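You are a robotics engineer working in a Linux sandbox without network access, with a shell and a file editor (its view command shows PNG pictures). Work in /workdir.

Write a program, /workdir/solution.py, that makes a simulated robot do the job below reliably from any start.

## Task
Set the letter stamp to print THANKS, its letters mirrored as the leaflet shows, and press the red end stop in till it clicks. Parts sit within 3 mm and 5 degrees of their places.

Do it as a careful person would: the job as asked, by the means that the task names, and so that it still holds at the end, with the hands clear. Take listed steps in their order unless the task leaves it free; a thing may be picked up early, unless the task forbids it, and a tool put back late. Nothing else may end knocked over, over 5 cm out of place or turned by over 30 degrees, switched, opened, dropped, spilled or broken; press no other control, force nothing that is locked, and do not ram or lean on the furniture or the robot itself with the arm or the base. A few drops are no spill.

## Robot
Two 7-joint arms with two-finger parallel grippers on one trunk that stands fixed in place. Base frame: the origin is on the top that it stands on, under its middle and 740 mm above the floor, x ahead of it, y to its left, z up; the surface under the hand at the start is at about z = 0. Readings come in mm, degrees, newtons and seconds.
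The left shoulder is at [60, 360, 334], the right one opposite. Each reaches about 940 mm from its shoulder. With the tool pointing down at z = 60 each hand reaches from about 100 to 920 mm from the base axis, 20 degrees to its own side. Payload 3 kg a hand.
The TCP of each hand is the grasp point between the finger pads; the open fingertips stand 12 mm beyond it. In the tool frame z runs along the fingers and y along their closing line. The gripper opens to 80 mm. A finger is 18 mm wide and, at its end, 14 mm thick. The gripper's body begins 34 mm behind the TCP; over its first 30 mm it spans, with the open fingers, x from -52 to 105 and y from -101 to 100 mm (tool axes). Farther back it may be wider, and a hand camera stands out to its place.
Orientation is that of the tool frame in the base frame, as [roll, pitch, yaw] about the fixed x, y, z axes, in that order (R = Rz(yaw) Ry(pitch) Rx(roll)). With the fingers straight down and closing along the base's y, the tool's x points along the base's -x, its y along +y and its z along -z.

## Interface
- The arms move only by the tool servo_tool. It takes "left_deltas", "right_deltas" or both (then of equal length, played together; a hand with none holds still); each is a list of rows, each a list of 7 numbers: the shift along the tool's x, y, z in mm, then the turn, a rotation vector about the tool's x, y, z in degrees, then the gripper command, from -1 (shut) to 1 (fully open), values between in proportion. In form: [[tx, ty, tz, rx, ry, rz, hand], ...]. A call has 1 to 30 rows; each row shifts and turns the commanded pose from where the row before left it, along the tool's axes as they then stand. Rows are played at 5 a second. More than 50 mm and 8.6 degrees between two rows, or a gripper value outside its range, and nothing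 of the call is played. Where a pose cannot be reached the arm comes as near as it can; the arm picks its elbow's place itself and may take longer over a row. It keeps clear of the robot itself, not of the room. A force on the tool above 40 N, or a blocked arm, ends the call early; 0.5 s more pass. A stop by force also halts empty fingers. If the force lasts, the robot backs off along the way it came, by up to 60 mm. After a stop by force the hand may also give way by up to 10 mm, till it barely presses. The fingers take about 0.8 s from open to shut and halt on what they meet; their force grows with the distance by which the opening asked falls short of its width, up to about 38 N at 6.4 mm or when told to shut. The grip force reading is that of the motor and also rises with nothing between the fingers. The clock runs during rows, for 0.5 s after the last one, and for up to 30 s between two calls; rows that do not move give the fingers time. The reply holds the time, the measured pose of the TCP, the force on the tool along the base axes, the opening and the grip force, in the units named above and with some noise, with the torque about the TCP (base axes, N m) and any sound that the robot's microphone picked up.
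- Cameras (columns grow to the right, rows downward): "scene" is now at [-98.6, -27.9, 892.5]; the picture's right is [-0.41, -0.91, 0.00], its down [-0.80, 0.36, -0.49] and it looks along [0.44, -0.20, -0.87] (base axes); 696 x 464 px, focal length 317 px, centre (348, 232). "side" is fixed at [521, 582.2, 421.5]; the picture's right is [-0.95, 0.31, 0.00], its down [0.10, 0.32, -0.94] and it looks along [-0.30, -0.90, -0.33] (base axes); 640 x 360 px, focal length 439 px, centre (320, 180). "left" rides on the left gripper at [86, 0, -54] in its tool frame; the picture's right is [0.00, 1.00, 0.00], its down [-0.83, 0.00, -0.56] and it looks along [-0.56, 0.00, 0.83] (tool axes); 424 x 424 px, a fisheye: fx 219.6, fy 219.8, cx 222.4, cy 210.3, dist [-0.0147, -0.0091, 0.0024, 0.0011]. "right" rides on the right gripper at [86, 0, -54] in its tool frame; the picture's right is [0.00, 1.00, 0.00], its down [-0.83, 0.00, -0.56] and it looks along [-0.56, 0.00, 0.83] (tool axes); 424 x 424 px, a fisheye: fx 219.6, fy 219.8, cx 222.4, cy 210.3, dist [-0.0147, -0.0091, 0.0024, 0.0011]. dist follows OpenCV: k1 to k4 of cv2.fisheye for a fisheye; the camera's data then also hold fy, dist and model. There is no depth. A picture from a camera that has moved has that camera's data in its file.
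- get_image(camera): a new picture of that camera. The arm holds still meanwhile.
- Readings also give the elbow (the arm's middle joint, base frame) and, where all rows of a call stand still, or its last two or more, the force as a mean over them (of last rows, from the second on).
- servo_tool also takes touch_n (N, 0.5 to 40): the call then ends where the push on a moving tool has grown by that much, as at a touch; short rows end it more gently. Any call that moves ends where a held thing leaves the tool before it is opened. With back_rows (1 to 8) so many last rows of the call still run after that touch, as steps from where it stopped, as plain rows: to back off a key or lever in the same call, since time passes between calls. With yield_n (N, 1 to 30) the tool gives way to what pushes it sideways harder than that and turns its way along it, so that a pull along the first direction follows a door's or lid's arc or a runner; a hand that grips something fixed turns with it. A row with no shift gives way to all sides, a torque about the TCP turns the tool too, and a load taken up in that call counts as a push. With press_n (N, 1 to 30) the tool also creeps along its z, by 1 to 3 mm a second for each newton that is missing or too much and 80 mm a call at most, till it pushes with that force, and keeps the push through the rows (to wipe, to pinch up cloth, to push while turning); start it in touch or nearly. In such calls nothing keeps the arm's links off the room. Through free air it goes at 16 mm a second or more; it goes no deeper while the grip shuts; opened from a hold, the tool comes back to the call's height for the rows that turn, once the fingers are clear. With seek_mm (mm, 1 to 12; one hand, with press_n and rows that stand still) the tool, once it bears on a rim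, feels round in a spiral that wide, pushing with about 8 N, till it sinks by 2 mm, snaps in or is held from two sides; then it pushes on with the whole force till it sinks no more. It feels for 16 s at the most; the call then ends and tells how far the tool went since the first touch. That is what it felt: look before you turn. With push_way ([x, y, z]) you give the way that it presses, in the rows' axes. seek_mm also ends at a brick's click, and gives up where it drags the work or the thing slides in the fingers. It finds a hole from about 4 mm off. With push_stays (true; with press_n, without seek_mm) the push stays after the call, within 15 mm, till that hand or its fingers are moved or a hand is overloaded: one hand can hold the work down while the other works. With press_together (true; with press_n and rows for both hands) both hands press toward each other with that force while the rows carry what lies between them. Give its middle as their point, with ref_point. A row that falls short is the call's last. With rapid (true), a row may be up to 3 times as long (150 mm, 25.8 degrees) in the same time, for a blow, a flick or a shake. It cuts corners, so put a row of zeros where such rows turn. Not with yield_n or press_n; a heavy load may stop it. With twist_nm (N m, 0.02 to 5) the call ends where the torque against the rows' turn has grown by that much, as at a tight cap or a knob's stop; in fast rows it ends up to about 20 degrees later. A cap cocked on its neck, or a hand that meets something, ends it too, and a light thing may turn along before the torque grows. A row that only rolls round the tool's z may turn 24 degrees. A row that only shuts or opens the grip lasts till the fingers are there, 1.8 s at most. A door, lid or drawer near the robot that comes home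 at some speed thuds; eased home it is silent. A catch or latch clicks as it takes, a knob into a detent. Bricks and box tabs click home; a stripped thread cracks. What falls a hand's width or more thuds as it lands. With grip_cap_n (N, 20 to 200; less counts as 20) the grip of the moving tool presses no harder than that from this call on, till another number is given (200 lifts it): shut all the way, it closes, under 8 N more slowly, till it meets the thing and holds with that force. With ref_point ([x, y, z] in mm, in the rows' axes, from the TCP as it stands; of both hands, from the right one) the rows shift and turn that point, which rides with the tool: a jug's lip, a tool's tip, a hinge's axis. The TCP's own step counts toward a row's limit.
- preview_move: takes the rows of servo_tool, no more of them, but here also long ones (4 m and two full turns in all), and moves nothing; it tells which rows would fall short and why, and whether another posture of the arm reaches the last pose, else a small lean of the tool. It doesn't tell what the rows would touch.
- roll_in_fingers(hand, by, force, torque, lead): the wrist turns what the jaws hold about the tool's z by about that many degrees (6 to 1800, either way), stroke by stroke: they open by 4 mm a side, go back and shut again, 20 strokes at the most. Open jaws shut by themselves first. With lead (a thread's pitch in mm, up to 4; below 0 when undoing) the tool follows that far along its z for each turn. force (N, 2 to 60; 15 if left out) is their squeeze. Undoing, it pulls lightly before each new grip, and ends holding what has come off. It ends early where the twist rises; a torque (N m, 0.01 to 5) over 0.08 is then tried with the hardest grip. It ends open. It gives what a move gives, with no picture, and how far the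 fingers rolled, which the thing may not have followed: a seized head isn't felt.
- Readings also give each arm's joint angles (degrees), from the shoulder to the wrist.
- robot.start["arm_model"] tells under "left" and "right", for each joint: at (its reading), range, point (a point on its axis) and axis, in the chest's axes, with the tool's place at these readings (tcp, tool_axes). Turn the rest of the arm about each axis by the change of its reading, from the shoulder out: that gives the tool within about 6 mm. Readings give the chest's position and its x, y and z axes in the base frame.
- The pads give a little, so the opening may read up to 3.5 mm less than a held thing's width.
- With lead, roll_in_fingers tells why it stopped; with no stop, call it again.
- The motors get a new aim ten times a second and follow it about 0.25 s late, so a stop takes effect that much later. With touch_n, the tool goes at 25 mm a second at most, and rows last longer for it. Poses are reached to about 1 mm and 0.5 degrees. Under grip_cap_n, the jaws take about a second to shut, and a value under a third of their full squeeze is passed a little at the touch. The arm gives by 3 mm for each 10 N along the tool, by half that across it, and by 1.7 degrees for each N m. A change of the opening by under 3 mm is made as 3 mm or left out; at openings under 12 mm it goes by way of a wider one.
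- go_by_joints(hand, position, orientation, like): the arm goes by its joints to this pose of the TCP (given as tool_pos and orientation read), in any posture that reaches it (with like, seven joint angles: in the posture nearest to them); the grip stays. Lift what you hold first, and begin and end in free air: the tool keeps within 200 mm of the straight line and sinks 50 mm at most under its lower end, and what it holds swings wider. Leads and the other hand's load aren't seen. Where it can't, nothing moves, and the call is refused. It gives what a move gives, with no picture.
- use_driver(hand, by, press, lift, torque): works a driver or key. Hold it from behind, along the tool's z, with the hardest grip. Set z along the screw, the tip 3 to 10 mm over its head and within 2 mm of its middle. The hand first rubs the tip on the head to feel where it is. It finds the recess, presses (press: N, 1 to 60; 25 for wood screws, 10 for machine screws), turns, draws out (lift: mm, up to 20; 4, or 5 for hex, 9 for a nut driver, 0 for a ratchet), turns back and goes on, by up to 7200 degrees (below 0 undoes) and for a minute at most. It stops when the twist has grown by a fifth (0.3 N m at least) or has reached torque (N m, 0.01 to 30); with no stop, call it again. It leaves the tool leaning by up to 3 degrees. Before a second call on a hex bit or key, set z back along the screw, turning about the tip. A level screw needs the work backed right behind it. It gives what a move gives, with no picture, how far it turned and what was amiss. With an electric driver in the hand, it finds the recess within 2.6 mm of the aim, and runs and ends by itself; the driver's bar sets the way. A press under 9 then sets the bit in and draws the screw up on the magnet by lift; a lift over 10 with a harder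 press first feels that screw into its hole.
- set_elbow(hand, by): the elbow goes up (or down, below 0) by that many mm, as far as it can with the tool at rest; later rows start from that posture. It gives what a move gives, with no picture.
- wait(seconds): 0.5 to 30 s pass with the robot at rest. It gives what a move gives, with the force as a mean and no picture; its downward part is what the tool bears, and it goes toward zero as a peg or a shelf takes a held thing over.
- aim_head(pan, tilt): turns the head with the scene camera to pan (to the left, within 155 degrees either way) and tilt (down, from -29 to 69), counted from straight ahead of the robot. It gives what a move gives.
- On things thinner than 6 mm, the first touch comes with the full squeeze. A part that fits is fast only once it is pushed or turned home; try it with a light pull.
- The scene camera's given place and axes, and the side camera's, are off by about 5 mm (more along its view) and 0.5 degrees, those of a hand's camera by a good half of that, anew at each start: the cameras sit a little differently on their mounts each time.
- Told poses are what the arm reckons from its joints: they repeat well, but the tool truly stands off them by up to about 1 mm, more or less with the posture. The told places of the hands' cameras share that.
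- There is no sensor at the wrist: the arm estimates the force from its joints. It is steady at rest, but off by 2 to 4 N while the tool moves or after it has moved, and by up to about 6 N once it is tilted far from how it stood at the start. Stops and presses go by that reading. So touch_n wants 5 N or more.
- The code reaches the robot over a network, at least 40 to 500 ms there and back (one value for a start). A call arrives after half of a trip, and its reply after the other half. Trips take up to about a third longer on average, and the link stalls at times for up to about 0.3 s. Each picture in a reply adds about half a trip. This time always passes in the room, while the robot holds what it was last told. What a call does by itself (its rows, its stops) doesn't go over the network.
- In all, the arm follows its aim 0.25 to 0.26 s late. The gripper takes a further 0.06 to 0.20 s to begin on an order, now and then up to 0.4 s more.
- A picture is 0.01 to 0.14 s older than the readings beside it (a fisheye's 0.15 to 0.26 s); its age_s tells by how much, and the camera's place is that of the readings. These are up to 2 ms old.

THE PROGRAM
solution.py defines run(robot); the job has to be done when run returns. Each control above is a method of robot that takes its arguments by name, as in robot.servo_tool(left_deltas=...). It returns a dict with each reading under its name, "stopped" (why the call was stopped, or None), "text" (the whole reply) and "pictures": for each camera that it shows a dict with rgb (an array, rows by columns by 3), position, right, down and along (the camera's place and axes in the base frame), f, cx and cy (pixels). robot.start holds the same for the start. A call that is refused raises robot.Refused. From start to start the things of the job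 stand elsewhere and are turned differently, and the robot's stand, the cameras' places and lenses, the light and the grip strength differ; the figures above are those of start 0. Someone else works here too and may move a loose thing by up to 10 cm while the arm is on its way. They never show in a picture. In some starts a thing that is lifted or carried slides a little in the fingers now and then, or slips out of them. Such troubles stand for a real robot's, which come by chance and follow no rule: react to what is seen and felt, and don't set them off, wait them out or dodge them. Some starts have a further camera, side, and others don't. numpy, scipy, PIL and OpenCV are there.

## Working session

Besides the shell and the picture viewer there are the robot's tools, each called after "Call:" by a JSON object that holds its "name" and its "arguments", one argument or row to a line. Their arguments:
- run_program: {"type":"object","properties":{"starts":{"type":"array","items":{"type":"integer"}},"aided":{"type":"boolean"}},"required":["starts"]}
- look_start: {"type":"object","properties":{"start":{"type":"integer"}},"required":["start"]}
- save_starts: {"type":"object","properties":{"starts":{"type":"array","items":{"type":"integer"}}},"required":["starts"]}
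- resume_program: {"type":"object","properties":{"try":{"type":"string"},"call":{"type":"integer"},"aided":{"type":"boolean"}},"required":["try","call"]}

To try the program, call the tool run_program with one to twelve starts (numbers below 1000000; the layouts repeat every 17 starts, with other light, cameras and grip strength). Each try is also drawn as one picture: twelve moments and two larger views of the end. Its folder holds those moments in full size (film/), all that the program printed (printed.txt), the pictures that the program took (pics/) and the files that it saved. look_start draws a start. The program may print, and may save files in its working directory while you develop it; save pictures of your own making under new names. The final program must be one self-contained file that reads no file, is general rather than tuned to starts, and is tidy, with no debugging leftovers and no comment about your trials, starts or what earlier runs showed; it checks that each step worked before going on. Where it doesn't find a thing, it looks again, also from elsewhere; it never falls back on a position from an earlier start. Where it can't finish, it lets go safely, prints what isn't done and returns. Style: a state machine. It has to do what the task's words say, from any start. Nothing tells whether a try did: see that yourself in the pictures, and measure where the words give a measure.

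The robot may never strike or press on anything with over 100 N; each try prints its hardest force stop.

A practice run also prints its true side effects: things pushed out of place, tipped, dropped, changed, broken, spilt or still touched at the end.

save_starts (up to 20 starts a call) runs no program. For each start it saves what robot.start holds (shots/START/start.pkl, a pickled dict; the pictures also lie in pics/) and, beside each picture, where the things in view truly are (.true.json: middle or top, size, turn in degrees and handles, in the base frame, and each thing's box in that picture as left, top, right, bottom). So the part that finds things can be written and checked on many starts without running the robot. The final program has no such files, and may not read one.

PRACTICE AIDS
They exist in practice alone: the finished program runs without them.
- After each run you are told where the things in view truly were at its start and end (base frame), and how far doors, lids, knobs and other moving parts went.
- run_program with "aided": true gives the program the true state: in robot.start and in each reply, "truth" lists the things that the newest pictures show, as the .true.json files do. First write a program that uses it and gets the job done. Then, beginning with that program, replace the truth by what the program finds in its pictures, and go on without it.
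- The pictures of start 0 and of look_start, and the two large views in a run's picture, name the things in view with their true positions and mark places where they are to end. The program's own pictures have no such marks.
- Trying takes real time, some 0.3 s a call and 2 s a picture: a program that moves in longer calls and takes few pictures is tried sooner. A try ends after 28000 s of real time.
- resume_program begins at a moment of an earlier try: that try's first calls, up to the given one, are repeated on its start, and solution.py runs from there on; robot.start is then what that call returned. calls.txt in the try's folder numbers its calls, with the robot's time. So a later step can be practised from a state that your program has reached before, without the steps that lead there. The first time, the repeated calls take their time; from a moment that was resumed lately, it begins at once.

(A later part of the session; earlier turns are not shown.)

```bash
cd /workdir && cmp solution.py dev/final_v12.py && echo same && wc -l solution.py src/*.py && cat src/20_kit.py
```

```text
same
  2178 solution.py
   144 src/10_geometry.py
   105 src/20_kit.py
   311 src/30_robot.py
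   151 src/40_view.py
   298 src/45_find.py
   203 src/50_arm.py
   204 src/60_scene.py
   267 src/70_plan.py
   495 src/80_job.py
  4356 total
# ---------------------------------------------------------------- the kit

# The stamp's frame lies on the table under the holder's middle, x toward the end where the word
# begins and y toward the leaflet. A part's frame lies in the middle of its body, with the axes
# that the stamp's frame has once the part is set.
WORD = "THANKS"
STOP = "end stop"
WIDTHS = {"T": 20, "H": 24, "A": 26, "N": 25, "K": 22, "S": 19, "E": 18, "R": 28, STOP: 16}
HALF_DEPTH, HALF_HEIGHT = 13.0, 12.0
WOOD_TOP, TYPE_FOOT, TYPE_FACE = 13.0, 15.0, 17.0
RIM, SLOT_FLOOR, ROW_END, PEG_HOLE = 75.0, 64.0, 77.0, -69.0
FALLEN = (turn("y", 90), turn("x", 90), turn("x", 180))  # how a part may lie, unless upright
HOLDER = Box((-84.3, 84.3), (-20.3, 20.3), (10, RIM))
CRADLE = [Box((-93, 93), (-29, 29), (0, 58)), Box((-107, 107), (-29, 29), (0, 4))]
PEG_PLATE = Box((-201, -149), (68, 102), (0, 14))
WORK_AREA = Box((-560, 370), (-370, 400), (-10, 200))
NEIGHBOURS = Box((-1200, -365), (-150, 412), (0, 40), pad=5)  # another kit
ROOM = [Box((378, 900), (-3000, 3000), (-500, 3000), pad=8),  # side wall
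        Box((-3000, 3000), (412, 900), (-500, 3000), pad=8),  # front wall
        Box((318, 400), (-3000, -45), (175, 208), pad=10),  # window sill
        NEIGHBOURS, Box((-720, -520), (140, 350), (0, 140), pad=10)]
SHEET = turn("x", 60)  # in the leaflet's frame, which lies in the middle of its lower edge
LEAFLET = [Box((-210, 210), (0, 305), (-40, 0), SHEET), Box((-210, 210), (60, 195), (0, 100))]

# The raised letters as they look from above: outlines anticlockwise, counters clockwise.
GLYPHS = {letter: [np.array(ring.split(), float).reshape(-1, 2) for ring in rings.split("/")]
          for letter, rings in {
    "T": "-7.6 10 -7.6 6.7 -1.8 6.7 -1.8 -10 1.8 -10 1.8 6.7 7.6 6.7 7.6 10",
    "H": """-9.3 10 -9.3 -10 -4.9 -10 -4.9 -1.5 4.9 -1.5 4.9 -10 9.3 -10 9.3 10 4.9 10 4.9 2
            -4.9 2 -4.9 10""",
    "A": """-2.5 10 -10.6 -10 -6 -10 -4.1 -4.9 4.1 -4.9 6 -10 10.6 -10 2.5 10 /
            0 6 2.8 -1.6 -2.8 -1.6""",
    "N": "-10 10 -10 -10 -4.6 -10 5.8 5.2 5.8 -10 10 -10 10 10 4.6 10 -5.8 -5.2 -5.8 10",
    "K": """-7.8 10 -0.9 1.6 -8.4 -10 -4.2 -10 1.9 -0.9 4.5 -2.6 4.5 -10 8.2 -10 8.2 10 4.5 10
            4.5 1.2 -3.6 10""",
    "S": """-2.5 9.7 -5.2 8.1 -6.3 5.2 -3.4 4.6 -2.4 6.3 0 7 2.2 6.5 3.1 4.7 1.8 2.7 -3.6 1
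            -5.8 -0.8 -6.8 -3.4 -6.6 -5.9 -5.2 -8.2 -3.1 -9.5 0 -10 3.1 -9.5 5.8 -7.7 6.9 -4.7
            3.8 -4.1 2.5 -6.3 0 -7 -2.6 -6.3 -3.5 -4.4 -1.9 -2.1 3.5 -0.4 5.2 1 6.2 3.4 6.1 6.2
            5.2 7.9 3.2 9.3 0.4 10""",
    "E": """-5.8 10 -5.8 6.8 3 6.8 3 1.8 -5.2 1.8 -5.2 -1.4 3 -1.4 3 -6.8 -6.2 -6.8 -6.2 -10
            6.2 -10 6.2 10""",
    "R": """-3.8 10 -7 9.2 -9.4 7.6 -10.6 5 -10.2 2.2 -8.6 0.1 -5.2 -1.6 -11.4 -10 -6 -10 -0.4 -2.4
            6.1 -2.4 6.1 -10 11 -10 11 10 / -5.2 4.5 -3.9 6.2 -1.8 6.8 6.1 6.8 6.1 0.8 -2.6 0.8
            -4.8 2.1""",
}.items()}


class Part:
    """A letter block or the end stop, and where it was last seen (None while unknown)."""

    def __init__(self, name):
        self.name, self.width = name, WIDTHS[name]
        self.title = name if name == STOP else f"letter {name}"
        self.pose = None
        self.seen_from = np.inf  # how far off the camera was
        self.home = None  # of a spare letter: where it stood before anything fell
        half = self.width / 2
        top = HALF_HEIGHT if name == STOP else WOOD_TOP
        self.body = Box((-half, half), (-HALF_DEPTH, HALF_DEPTH), (-HALF_HEIGHT, top))
        if name == STOP:
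            self.extra = Box((-3.7, 3.7), (-3.7, 3.7), (-22, -HALF_HEIGHT))  # the peg
            ends = self.extra.corners()
        else:
            self.extra = Box((0.5 - half, half - 0.5), (-12.5, 12.5), (top, TYPE_FOOT))  # rubber
            ends = lattice((2 - half, half - 2), (-10, 10), [TYPE_FACE])
        self.corners = np.concatenate([self.body.corners(), ends])
        self.bounds = Box(*zip(self.corners.min(0), self.corners.max(0)))
        self.twins = [np.eye(4)] + [turn("z", 180)] * (name in ("H", "N", STOP))

    def seen(self, pose, eye):
        self.pose, self.seen_from = pose, np.linalg.norm(pose[:3, 3] - eye)

    def resting(self, pose, floor=0.0):
        """The pose, raised or lowered till the part touches a level floor."""
        return shift(z=floor - carry(pose, self.corners)[:, 2].min()) @ pose

    def turns_needed(self, pose):
        """How many quarter turns part a resting pose from one that the part can be set from."""
        if self.name == STOP and pose[2, 2] < 0.7:
            return (0, 2, 1)[np.abs(pose[2, :3]).argmax()]
        return 1 - int(np.round(pose[2, 2]))

    def has_fallen(self, pose):
        return self.name != STOP and pose[2, 2] < 0.7

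    def likenesses(self, pose):
        """The poses that the part may be gripped by as well as by this one."""
        if not self.has_fallen(pose):
            return [pose @ twin for twin in self.twins]
        step = 90 if abs(self.width - 2 * HALF_DEPTH) <= 4 else 180
        return [self.resting(pose @ turn("z", roll)) for roll in range(0, 360, step)]

    def upset(self):
        """Whether it is a spare letter that no longer stands as it did."""
        return self.home is not None and (
            self.pose is None or np.greater(apart(self.pose, self.home), (35, 20)).any())

    def place(self):
        """Its pose in the finished stamp, in the stamp's frame."""
        x = PEG_HOLE
        if self.name != STOP:
            x = ROW_END - sum(map(WIDTHS.get, WORD[:WORD.index(self.name)])) - self.width / 2
        return shift(x, 0, SLOT_FLOOR + HALF_HEIGHT)
```

```bash
cd /workdir && cat src/60_scene.py
```

```text
# ---------------------------------------------------------------- what is where

SURE, LIKELY = 0.85, 0.72  # correlations from which a match is believed, alone and with a reason


def is_red(view, point):
    return view.sample(view.pixels(point + level_shifts(4, 4)), view.crimson).mean() > 0.5


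class Scene:
    """What is known of the table and of the things on it."""

    def __init__(self):
        self.bench = None  # the stamp's frame, turned so that y leads away from the robot
        self.stamp = None
        self.leaflet = None
        self.parts = {name: Part(name) for name in WIDTHS}
        self.wanted = [self.parts[name] for name in (*WORD, STOP)]
        self.spares = [part for part in self.parts.values() if part not in self.wanted]
        self.row = []  # the parts that are set, in their order
        self.strays = []  # points at which something lies that has not been made out

    def fixtures(self, pad=2.0):
        return ([box.moved(self.bench, pad) for box in (HOLDER, *CRADLE, PEG_PLATE)]
                + [box.moved(self.leaflet, 4 * pad) for box in LEAFLET])

    def obstacles(self, without=()):
        boxes = [] if self.bench is None else [box.moved(self.bench) for box in ROOM]
        if self.leaflet is None:
            return boxes + [Box((400, 1500), (-1500, 1500), (0, 275)),
                            Box((150, 1500), (-1500, 1500), (0, 140))]
        boxes += [part.bounds.moved(part.pose, 2.0) for part in self.parts.values()
                  if part.pose is not None and part not in without]
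        boxes += [Box((-16, 16), (-16, 16), (0, 26), shift(x, y), 6) for x, y, _ in self.strays]
        return boxes + self.fixtures()

    def blockers(self, without=None):
        """What may stand between a camera and a part that is off the table."""
        return [part.bounds.moved(part.pose) for part in self.row if part is not without]

    def in_slot(self, pose):
        x, y, z = carry(inverse(self.stamp), pose[:3, 3])
        return abs(x) < ROW_END and abs(y) < 4 and RIM - 4 < z < RIM + 14

    def slack(self, part):
        """How far a part in the slot stands short of its place."""
        return max(0.0, -(inverse(self.stamp @ part.place()) @ part.pose)[0, 3])

    def in_place(self, part, pose):
        return pose is not None and np.less(apart(pose, self.stamp @ part.place()), (3, 5)).all()

    def on_table(self):
        return [part for part in self.parts.values()
                if part.pose is not None and part.pose[2, 3] < 25]

    def note_homes(self):
        for spare in self.spares:
            standing = spare.pose is not None and not spare.has_fallen(spare.pose)
            spare.home = spare.pose if standing else None

    def to_do(self):
        """The parts that are yet to be set, then the spare letters that are to be put back."""
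        return self.wanted[len(self.row):] + [part for part in self.spares if part.upset()]

    def missing(self):
        return [part for part in self.to_do() if part.pose is None]

    def row_before(self, part):
        """The boxes of the row as it will stand when it is a part's turn."""
        return [other.bounds.moved(self.stamp @ other.place(), 2.0)
                for other in self.wanted[:self.wanted.index(part)]]

    def follow_stamp(self, view, blockers=()):
        """Fit the stamp, which has some play in its cradle, anew; tells if it was made out."""
        for slack, reaches in ((1, (4, 2.5, 1.5)), (4, (9, 6, 4, 2.5, 1.5))):
            stamp, share = fit_holder(view, self.stamp, (slack, slack, 0.4, 0, 0, 0.3 * slack),
                                      reaches, [*self.blockers(), *blockers])
            if share > 0.65:
                stamp = level(*stamp[:2, 3], heading_of(stamp))
                for part in self.parts.values():
                    if part.pose is not None and self.in_slot(part.pose):
                        part.pose = stamp @ inverse(self.stamp) @ part.pose
                self.stamp = stamp
                return True
        return False

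    def notice(self, view):
        """Take in what a picture shows on the table."""
        fixtures = self.fixtures() + [box.moved(np.eye(4), 3.0) for box in self.blockers()]
        spots = find_spots(view, self.bench, fixtures)

        def in_plain_view(point):
            around = point + lattice((-14, 14), (-14, 14), [0])
            return (np.linalg.norm(point[:2] - view.eye[:2]) < view.eye[2]
                    and view.shows(farther(view.eye, around), fixtures).all())

        def near(point, points):
            return any(np.linalg.norm(point[:2] - other[:2]) < 24 for other in points)

        for part in self.on_table():
            if in_plain_view(part.pose[:3, 3]) and not near(part.pose[:3, 3], spots):
                part.pose = None
        for spot in spots:
            there = [part for part in self.on_table() if near(spot, [part.pose[:3, 3]])]
            if any(1.2 * part.seen_from < np.linalg.norm(spot - view.eye) for part in there):
                continue
            match = self.identify(view, spot, there)
            if match is None:
                for part in there:
                    self.find_again(view, part)
            elif match.part not in self.row:
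                for part in self.on_table():
                    if apart(part.pose, match.pose)[0] < 14:
                        part.pose = None
                match.part.seen(match.pose, view.eye)
        self.strays = [stray for stray in self.strays
                       if not in_plain_view(stray) and not near(stray, spots)] + list(spots)
        known = [part.pose[:3, 3] for part in self.on_table()]
        self.strays = [stray for stray in self.strays if not near(stray, known)]

    def identify(self, view, spot, there):
        """The part at a spot, where the parts `there` are thought to be; None if not made out.

        The rests of a fallen part look alike from the side, so it is judged from above alone.
        A fallen block is taken for the one that was there, or else for the first that is missing.
        """
        fixtures, above = self.fixtures(), unit(view.eye - spot)[2] > 0.85
        if is_red(view, spot):
            fallen = [self.parts[STOP]]
        else:
            guesses = [(part, level(*spot[:2], yaw, HALF_HEIGHT))
                       for part in self.parts.values() if part.name != STOP
                       for yaw in range(0, 360 // len(part.twins), 10)]
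            matches = recognise(view, guesses, level_shifts(9, 1.5), fixtures)
            best = max((refine(view, match, np.eye(4), ON_LEVEL, fixtures) for match in matches[:4]
                        if match.score >= matches[0].score - 0.1), key=lambda match: match.score)
            rival = max(match.score for match in matches if match.part is not best.part)
            if best.score > min(SURE, max(LIKELY, rival + 0.12)):
                return best
            fallen = [part for part in there + self.missing() if part.name != STOP]
            above &= np.linalg.norm(view.eye - spot) < 265
        best = find_fallen(view, fallen[0], spot, fixtures) if above and fallen else None
        return best if best and best.score > (SURE if best.part.name == STOP else LIKELY) else None

    def find_again(self, view, part):
        """Look for a part about where and how it is thought to rest."""
        if part.name == STOP and self.in_slot(part.pose):
            if is_red(view, carry(part.pose, (0, 0, HALF_HEIGHT))):
                part.seen(part.pose, view.eye)
            return
        blockers = self.blockers(part) + (self.fixtures() if part.pose[2, 3] < 25 else [])
        by_face = part.name != STOP and unit(carry(inverse(part.pose), view.eye))[2] > 0.45
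        here = shift(*part.pose[:3, 3])
        poses = [part.pose]
        if part.has_fallen(part.pose):
            poses = [part.resting(part.pose @ turn("z", roll)) for roll in range(0, 360, 90)]
        guesses = [(part, here @ turn("z", yaw) @ inverse(here) @ pose)
                   for pose in poses for yaw in range(-15, 16, 5)]
        match = recognise(view, guesses, level_shifts(6, 1.0), blockers, by_face)[0]
        match = refine(view, match, np.eye(4), ON_LEVEL, blockers, by_face)
        if match.score > (SURE if part.name == STOP else LIKELY):
            part.seen(match.pose, view.eye)

    def find_in_slot(self, view, part, short_by=0.0):
        """Look for a part in the slot, about so far short of its place."""
        place, blockers = self.stamp @ part.place() @ shift(-short_by), self.blockers(part)
        if part.name == STOP:
            return place if is_red(view, carry(place, (0, 0, HALF_HEIGHT + 2))) else None
        shifts = lattice(span(-12, 3, 1), [0], [0]) @ place[:3, :3].T
        guesses = [(part, place @ turn("z", yaw)) for yaw in range(0, 360 // len(part.twins), 180)]
        best = max((refine(view, match, place, (2, 0.5, 1, 1, 1, 1), blockers)
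                    for match in recognise(view, guesses, shifts, blockers)),
                   key=lambda match: match.score + 0.01 * (apart(match.pose, place)[1] < 90))
        return best.pose if best.score > LIKELY else None

    def follow_row(self, view):
        """Find the parts of the row anew, which may have slid back; returns those not seen."""
        unseen, slack = [], 0.0
        for part in self.row:
            poses = (self.find_in_slot(view, part, slack + more) for more in (0, 14, 28, 42))
            pose = next((pose for pose in poses if pose is not None), None)
            if pose is None:
                unseen.append(part)
            else:
                part.pose = pose
                slack = self.slack(part)
        return unseen

    def find_lost(self, view, unseen):
        """A rough pose for something that lies on the holder, or on the unseen parts of the row."""
        known = [part.bounds.moved(part.pose, 2.0) for part in self.parts.values()
                 if part.pose is not None]
        point = find_on_holder(view, self.stamp, known)
        if point is not None:
            backs = [carry(inverse(self.stamp), box.corners())[:, 0].min() for box in known
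                     if self.in_slot(box.pose)]
            x = min(point[0], min(backs, default=np.inf) - PAD_CORNERS.max(0)[0] - 2)
            return self.stamp @ shift(x, 0, RIM + HALF_HEIGHT)
        if unseen:
            x = np.mean([part.place()[0, 3] for part in unseen])
            return self.stamp @ shift(x, 0, SLOT_FLOOR + 2 * HALF_HEIGHT + TYPE_FACE)
        return None
```

```bash
cd /workdir && cat src/80_job.py
```

```text
# ---------------------------------------------------------------- the job

class State(Enum):
    CALIBRATE = auto()
    FIND_STAMP = auto()
    SURVEY = auto()
    CHOOSE = auto()
    SEARCH = auto()
    REVIEW = auto()
    FETCH = auto()
    APPROACH = auto()
    GRIP = auto()
    CARRY = auto()
    SET_DOWN = auto()
    AIM = auto()
    LOWER = auto()
    CLOSE_UP = auto()
    CHECK_ROW = auto()
    PRESS = auto()
    CHECK_SPARES = auto()
    INSPECT = auto()
    RECOVER = auto()
    LAY_DOWN = auto()
    WITHDRAW = auto()
    DONE = auto()


class Job:
    """The state machine: each state is a method that returns the next state."""

    MOST_SETBACKS = 30
    MOST_DEAD_ENDS = 5
    MOST_RETREATS = 4
    MOST_ROUNDS = 150
    MOST_STEPS = 2000
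    TOUCH = 10.0
    HARDEST_PRESS = 32.0
    SLOT_DEPTH = RIM - SLOT_FLOOR
    SHORT_OF_ROW = (4, 7, 13)  # how far from the row a letter goes into the slot, from try to try
    SEARCH_HEIGHTS = (260, 220, 300)
    # Places for the camera: in the base frame to find the stamp, then in the bench's frame.
    FIRST_LOOKOUTS = ((290, -100), (290, -30), (330, 120), (200, -150), (300, 300))
    SURVEY_LOOKOUTS = ((-200, -30), (0, -30), (200, -30))
    MORE_LOOKOUTS = ((0, -200), (200, -170), (-200, -190), (-200, 130), (0, 90), (200, 90),
                     (280, 0), (-320, 0), (-380, -230), (-300, 280), (280, 260))

    def __init__(self, robot):
        self.scene = Scene()
        self.hands = Hands(robot, self.scene)
        self.plan = None
        self.hold = None  # the tool's pose in the frame of the part that it holds
        self.way_out = None  # a clear pose straight back from where the hand is at work
        self.last_seen = None  # where a part that has gone missing was last
        self.rounds = 0  # how often the next step has been chosen
        self.setbacks = 0
        self.searches = 0  # how often the next part has been sought in vain
        self.approaches = 0  # how often the way down to it has proved too narrow
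        self.dead_ends = 0  # how often no plan has been left
        self.misses = 0  # how often the part in hand has not gone into the slot
        self.retreats = 0  # how often the hand has set out to put it back on the table
        self.mishap = False  # whether the holder may have been disturbed since it was last seen
        self.falls = 0  # how often a part has slipped out
        self.falls_checked = 0  # and how many of these the spare letters have been seen after
        self.clicked = False
        self.faults = ["the stamp is not inspected"]

    def run(self):
        state = State.CALIBRATE
        for _ in range(self.MOST_STEPS):
            try:
                state = getattr(self, state.name.lower())()
            except Setback as setback:
                print(f"{state.name}: {setback}")
                self.setbacks += 1
                self.mishap |= state not in (State.CHOOSE, State.APPROACH, State.GRIP)
                state = State.DONE if state is State.WITHDRAW else State.RECOVER
            if state in (State.FIND_STAMP, State.CHOOSE) and self.hopeless:
                state = State.WITHDRAW
            if state is State.DONE:
                break
        faults = [f"the {part.title} is not in its place" for part in self.scene.to_do()]
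        faults += [] if self.clicked else ["the end stop has not clicked"]
        if faults or self.faults:
            print(f"Not done: {'; '.join(faults or self.faults)}.")
        else:
            print(f"Done: the stamp is set to {WORD} and its end stop has clicked.")

    @property
    def hopeless(self):
        return (self.rounds > self.MOST_ROUNDS or self.setbacks > self.MOST_SETBACKS
                or self.dead_ends > self.MOST_DEAD_ENDS)

    @property
    def arm(self):
        return self.hands.working

    @property
    def load(self):
        """The box of the part in hand, in the tool's frame."""
        return self.plan.part.bounds.moved(inverse(self.hold))

    def look_at_table(self, point, height):
        view = self.hands.look_from((*point[:2], height))
        if view:
            self.scene.notice(view)
        return view

    def look_closely(self, point):
        """Look at a point of the table from above, or from beside it where there is no room."""
        inward = unit(self.scene.bench[:3, 3] - point)
        for aside, height in ((0, 170), (0, 240), (70, 170), (70, 240)):
            if self.look_at_table(point + aside * inward, height):
                break

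    def out_of_reach(self, part):
        """The setback that no plan is left; poses that have failed get another chance."""
        self.dead_ends += 1
        for arm in self.hands.arms.values():
            arm.shunned.clear()
        return Setback(f"no hand reaches the {part.title}")

    def check_hold(self):
        if not self.arm.holding:
            raise Setback(f"the {self.plan.part.title} has slipped out")

    def in_slot_by(self, x, y, z):
        """The tool's pose that has the part in hand so far from its place."""
        return self.scene.stamp @ shift(x, y, z) @ self.plan.part.place() @ self.hold

    def height_in_slot(self, tool):
        """How far the part in hand is above the slot's floor with the tool at a pose."""
        return (tool @ inverse(self.hold))[2, 3] - SLOT_FLOOR - HALF_HEIGHT

    def hover(self):
        """Bring the hand over the part that is to be picked."""
        self.hands.work_with(self.plan.side)
        self.arm.open_to(self.plan.pick.opening)
        self.hands.travel(self.arm, self.plan.pick.posture)

    def leave(self):
        """Back out of where the hand is at work."""
        self.arm.go(self.way_out, speed=60)
        self.way_out = None

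    def let_go(self):
        self.arm.open_to(self.plan.put.opening)
        self.hold = None
        self.leave()

    # -- the states

    def calibrate(self):
        for arm in self.hands.arms.values():
            for _ in range(3):
                mount, share = find_mount(arm.picture(), arm.gap)
                if share > 0.6:
                    arm.mount = mount
                    break
        self.arm.go(shift(z=max(0, 360 - self.arm.tool[2, 3])) @ self.arm.aim)
        return State.FIND_STAMP

    def find_stamp(self):
        scene, views = self.scene, []
        for x, y in self.FIRST_LOOKOUTS:
            scene.bench = None
            view = self.hands.look_from((x, y, 430), headings=(180, 210, 150))
            if not view:
                continue
            views.append(view)
            bench, score = find_holder(views, ((120, 620), (-700, 600)))
            if score < 0.6:
                continue
            scene.bench = bench if bench[0, 1] > 0 else bench @ turn("z", 180)
            view = self.hands.look_from((*bench[:2, 3], 400))
            if not view:
                continue
            views.append(view)
            bench, share = fit_holder(view, align_ends(view, scene.bench), (5, 5, 0, 0, 0, 3),
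                                      (5, 3, 2, 1.5))
            leaflet, score = find_leaflet(views, bench)
            if share > 0.6 and score > 0.5:
                scene.bench, scene.stamp = bench, orient_holder(view, bench)
                scene.leaflet = leaflet
                return State.SURVEY
        raise Setback("the holder and the leaflet were not found")

    def survey(self):
        for x, y in self.SURVEY_LOOKOUTS:
            self.look_at_table(carry(self.scene.bench, (x, y, 0)), 290)
        return State.CHOOSE

    def choose(self):
        scene = self.scene
        self.rounds += 1
        if self.falls == 0:
            scene.note_homes()
        if self.mishap:
            return State.REVIEW
        if scene.row == scene.wanted and not self.clicked:
            return State.PRESS
        if not scene.to_do():
            return State.INSPECT if self.falls_checked == self.falls else State.CHECK_SPARES
        part = scene.to_do()[0]
        if part.pose is None:
            return State.SEARCH if self.searches < len(self.SEARCH_HEIGHTS) else State.WITHDRAW
        self.plan = plan_for(self.hands, part)
        if self.plan is None:
            self.last_seen, part.pose = part.pose[:3, 3], None
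            scene.strays.append(self.last_seen)
            raise self.out_of_reach(part)
        return State.APPROACH

    def search(self):
        """Look at whatever has not been made out yet, then from ever more places."""
        scene, part = self.scene, self.scene.to_do()[0]
        lookouts = [carry(scene.bench, (x, y, 0))
                    for x, y in self.SURVEY_LOOKOUTS + self.MORE_LOOKOUTS]
        if self.last_seen is not None:
            lookouts = sorted([self.last_seen, *lookouts],
                              key=lambda point: np.linalg.norm(point - self.last_seen))
        height, visited = self.SEARCH_HEIGHTS[self.searches], []
        self.searches += 1
        while part.pose is None:
            strays = [stray for stray in scene.strays
                      if all(np.linalg.norm(stray - point) > 25 for point in visited)]
            if strays:
                visited.append(min(strays, key=lambda p: np.linalg.norm(p - self.arm.tool[:3, 3])))
                self.look_closely(visited[-1])
            elif lookouts:
                self.look_at_table(lookouts.pop(0), height)
            else:
                raise Setback(f"the {part.title} was not found")
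        self.searches = 0
        return State.CHOOSE

    def review(self):
        """After a mishap, see how the row sits and whether a lost part lies on the holder."""
        scene, self.mishap = self.scene, False
        view = self.look_at_table(scene.stamp[:3, 3], 240)
        if not view or not scene.follow_stamp(view):
            return State.CHOOSE
        unseen = scene.follow_row(view)
        if scene.row and not scene.in_place(scene.row[-1], scene.row[-1].pose):
            scene.row.pop()
        lost = scene.find_lost(view, unseen) if scene.missing() else None
        if lost is None:
            return State.CHOOSE
        self.plan = Planner(self.hands, scene.missing()[0]).off_the_holder(lost)
        return State.FETCH if self.plan else State.CHOOSE

    def fetch(self):
        """Go for a part that lies anyhow on the holder; it is looked at once it is on the table."""
        self.hover()
        return State.GRIP

    def approach(self):
        """Hover over the part, and see that it still lies there and the way down is free."""
        scene, plan, part = self.scene, self.plan, self.plan.part
        self.hover()
        view = self.arm.look()
        self.last_seen, part.seen_from = plan.pose[:3, 3], np.inf
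        scene.notice(view)
        if part.pose is not None and part.seen_from == np.inf:
            scene.find_again(view, part)
        if part.pose is None or part.seen_from == np.inf:
            if part.pose is not None:
                self.arm.shunned.append(plan.pick.hover)
            part.pose = None
            scene.notice(view)
            return State.CHOOSE
        pose = min(part.likenesses(part.pose), key=lambda pose: apart(pose, plan.pose)[1])
        distance, angle = apart(pose, plan.pose)
        pick = distance < 10 and angle < 15 and Planner(self.hands, part).station(
            plan.side, pose, plan.grip, self.arm.joints, leeway=min(3, 1 + self.approaches / 2))
        if not pick:
            self.approaches += 1
            return State.CHOOSE
        self.plan, self.approaches = plan._replace(pose=pose, pick=pick), 0
        return State.GRIP

    def grip(self):
        arm, part, pick = self.arm, self.plan.part, self.plan.pick
        arm.open_to(pick.opening)
        self.way_out = pick.hover
        arm.go(pick.low, speed=70)
        arm.go(pick.tool, speed=25, touch=self.TOUCH)
        arm.open_to(0)
        widest = self.plan.grip.width + 3 if self.plan.rest is None else pick.opening - 2
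        if not min(WIDTHS.values()) - 4 < arm.gap < widest:
            raise Setback(f"the fingers missed the {part.title}")
        hold = inverse(self.plan.pose) @ arm.tool
        self.hold = hold @ shift(y=inverse(hold)[1, 3])  # the fingers centre the part
        part.pose, self.misses, self.retreats = None, 0, 0
        arm.go(pick.low, speed=60)
        return State.CARRY

    def carry(self):
        """Take the part over, as low as may be so that it does not fall far if it slips out."""
        arm, put, load = self.arm, self.plan.put, [self.load]
        self.check_hold()
        route = self.hands.router(arm, posture_near(arm.side, put.low, put.posture), load).lowest()
        if route is None and self.way_out is not None:
            self.leave()
        self.way_out = None
        if route is None or not all(map(arm.swing, route)):
            self.hands.travel(arm, put.posture, load)
        self.check_hold()
        return State.AIM if self.plan.rest is None else State.SET_DOWN

    def set_down(self):
        arm, put = self.arm, self.plan.put
        self.way_out = put.hover
        arm.go(put.low, speed=70)
        arm.move(put.tool, speed=15, touch=self.TOUCH)
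        self.check_hold()
        self.let_go()
        self.last_seen = self.plan.rest[:3, 3]
        self.scene.strays.append(self.last_seen)
        self.scene.notice(arm.look())
        return State.CHOOSE

    def aim(self):
        """Over the slot, see how the part sits in the fingers and where the slot is."""
        arm, plan = self.arm, self.plan
        view = arm.look()
        self.check_hold()
        hold = find_hold(view, plan.part, arm.tool, self.hold)
        if hold is None:
            raise Setback(f"the {plan.part.title} is not seen between the fingers")
        self.hold = hold
        self.scene.follow_stamp(view, [self.load.moved(arm.tool, 1.0)])
        put = Planner(self.hands, plan.part).station(
            plan.side, self.scene.stamp @ plan.part.place(), plan.grip._replace(hold=hold),
            arm.joints, leeway=1.0)
        if put is None or apart(put.tool, plan.put.tool)[1] > 15:
            raise Setback(f"the {plan.part.title} has slid too far in the fingers")
        self.plan = plan._replace(put=put)
        return State.LOWER

    def lower(self):
        """Lower the part into the slot: a letter short of its place, the stop's peg in its hole."""
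        arm, part, row = self.arm, self.plan.part, self.scene.row
        pads = carry(self.hold, PAD_CORNERS)
        over_rim = self.SLOT_DEPTH + 2.5
        lowest = max(0.5, self.SLOT_DEPTH - HALF_HEIGHT + 1 - pads[:, 2].min())
        if part.name == STOP:
            x, last_x = -2.5, 0
        else:
            x = -self.SHORT_OF_ROW[self.misses] - max(0, pads[:, 0].max() - part.width / 2)
            x -= self.scene.slack(row[-1]) if row else 0
            x = last_x = max(x, part.width / 2 - ROW_END - part.place()[0, 3])
        self.way_out = self.in_slot_by(x, 0, LOW_LIFT)
        self.hands.sounds.clear()
        arm.go(self.in_slot_by(x, 0, 36), speed=40)
        arm.take_bearings()
        if not arm.move(self.in_slot_by(x, 0, over_rim), speed=20, touch=self.TOUCH):
            if last_x != x:
                arm.move(self.in_slot_by(last_x, 0, over_rim), speed=5, touch=self.TOUCH)
            arm.move(self.in_slot_by(last_x, 0, lowest), speed=8, touch=self.TOUCH)
        self.check_hold()
        if lowest + 2.5 < self.height_in_slot(arm.tool) < over_rim + 1:
            arm.seek(self.TOUCH, 2 + self.misses)
            self.check_hold()
        if self.height_in_slot(arm.tool) > self.SLOT_DEPTH - 3.5:
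            self.leave()
            self.misses += 1
            if self.misses < len(self.SHORT_OF_ROW):
                return State.AIM
            raise Setback(f"the {part.title} does not go into the slot")
        if part.name != STOP:
            return State.CLOSE_UP
        part.pose = arm.tool @ inverse(self.hold)
        self.let_go()
        return State.CHECK_ROW

    def close_up(self):
        """Slide the letter up to the row, with the pads kept behind its front."""
        arm, part = self.arm, self.plan.part
        overhang = carry(self.hold, PAD_CORNERS)[:, 0].max() - part.width / 2 + 1
        if overhang > 0:
            pose, back = arm.tool @ inverse(self.hold), -(overhang + 1.5) * self.scene.stamp[:3, 0]
            arm.open_to(self.plan.put.opening)
            arm.go(shift(*back) @ arm.aim, speed=10)
            arm.open_to(0)
            self.check_hold()
            self.hold = inverse(pose) @ arm.tool
        height = self.height_in_slot(arm.aim)
        arm.move(self.in_slot_by(0, 0, height), speed=5, touch=self.TOUCH)
        self.way_out = shift(z=LOW_LIFT - height) @ arm.aim
        part.pose = arm.tool @ inverse(self.hold)
        self.let_go()
        return State.CHECK_ROW

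    def check_row(self):
        scene, part = self.scene, self.plan.part
        view = self.arm.look()
        scene.follow_stamp(view)
        self.last_seen, part.pose = part.pose[:3, 3], scene.find_in_slot(view, part)
        if not scene.in_place(part, part.pose):
            raise Setback(f"the {part.title} is not seen in its place")
        scene.row.append(part)
        print(f"The {part.title} is in the slot.")
        return State.CHOOSE

    def press(self):
        """Press the stop down with the shut fingers, harder and harder till it clicks."""
        scene, stop = self.scene, self.scene.parts[STOP]
        self.plan = Planner(self.hands, stop).pressing()
        if self.plan is None:
            raise self.out_of_reach(stop)
        self.hover()
        arm = self.arm
        scene.follow_stamp(arm.look())
        arm.open_to(0)

        def fingertips_at(height):
            return scene.stamp @ shift(z=height) @ stop.place() @ self.plan.grip.hold

        self.way_out = fingertips_at(LOW_LIFT)
        arm.go(fingertips_at(14), speed=25, touch=self.TOUCH, rest=2)
        unloaded = arm.force[2]
        for height in [9, 5, *range(2, -20, -2)]:
            stopped = arm.move(fingertips_at(height), speed=6, rest=2)
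            push, proud = arm.force[2] - unloaded, arm.tool[2, 3] - fingertips_at(0)[2, 3]
            self.clicked = proud < 2.5 and self.hands.heard("snap", "click")
            if stopped or (self.clicked and push > 10) or push > (
                    self.HARDEST_PRESS if proud < 8 else 15):
                break
        self.leave()
        if not self.clicked:
            if proud > 2.5:
                scene.row.pop().pose[2, 3] += proud
            raise Setback(f"the end stop stands {proud:.0f} mm proud and has not clicked")
        return State.CHOOSE

    def check_spares(self):
        """See whether a falling part has upset a spare letter."""
        self.falls_checked = self.falls
        for spare in self.scene.spares:
            if spare.home is not None:
                spare.seen_from = np.inf
                self.look_at_table(spare.home[:3, 3], 220)
        return State.CHOOSE

    def inspect(self):
        """See from above that every part sits in its place."""
        scene, doubted = self.scene, self.scene.wanted
        for x in (0, 40, -40):
            view = doubted and self.hands.look_from(carry(scene.stamp, (x, 0, 240)))
            if view and scene.follow_stamp(view):
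                doubted = [part for part in doubted
                           if not scene.in_place(part, scene.find_in_slot(view, part))]
        self.faults = [f"the {part.title} is not seen in its place" for part in doubted]
        return State.WITHDRAW

    def recover(self):
        """Back away, and have a part that is still in the fingers set down on the table."""
        arm = self.arm
        if self.hold is not None and not arm.holding:
            self.hold, self.last_seen = None, arm.tool[:3, 3]
            self.falls += 1
        if self.hold is None and arm.holding:
            arm.open_to(arm.gap + 8)
        way_out, self.way_out = self.way_out, None
        if way_out is not None:
            arm.move(way_out, touch=20)
        if self.hold is None:
            return State.FIND_STAMP if self.scene.leaflet is None else State.CHOOSE
        self.retreats += 1
        plan, tilt = self.plan, tilt_of(self.plan.pick.tool)
        put, rest = next(Planner(self.hands, plan.part).places(
            arm.side, plan.grip, tilt, tilt, arm.tool[:3, 3], arm.joints), (None, None))
        if put is None or self.retreats > self.MOST_RETREATS:
            return State.LAY_DOWN
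        self.plan = plan._replace(put=put, rest=rest)
        return State.CARRY

    def lay_down(self):
        """With no way to a free place, lower the part gently onto whatever is under it."""
        arm = self.arm
        self.way_out = arm.aim
        arm.move(shift(z=-arm.aim[2, 3]) @ arm.aim, speed=25, touch=self.TOUCH)
        self.last_seen, self.mishap = arm.tool[:3, 3], True
        self.let_go()
        return State.CHOOSE

    def withdraw(self):
        """Take the hand clear of the table's things."""
        if self.scene.bench is not None:
            self.hands.travel(self.arm, PARKED)
        return State.DONE


def run(robot):
    Job(robot).run()
```

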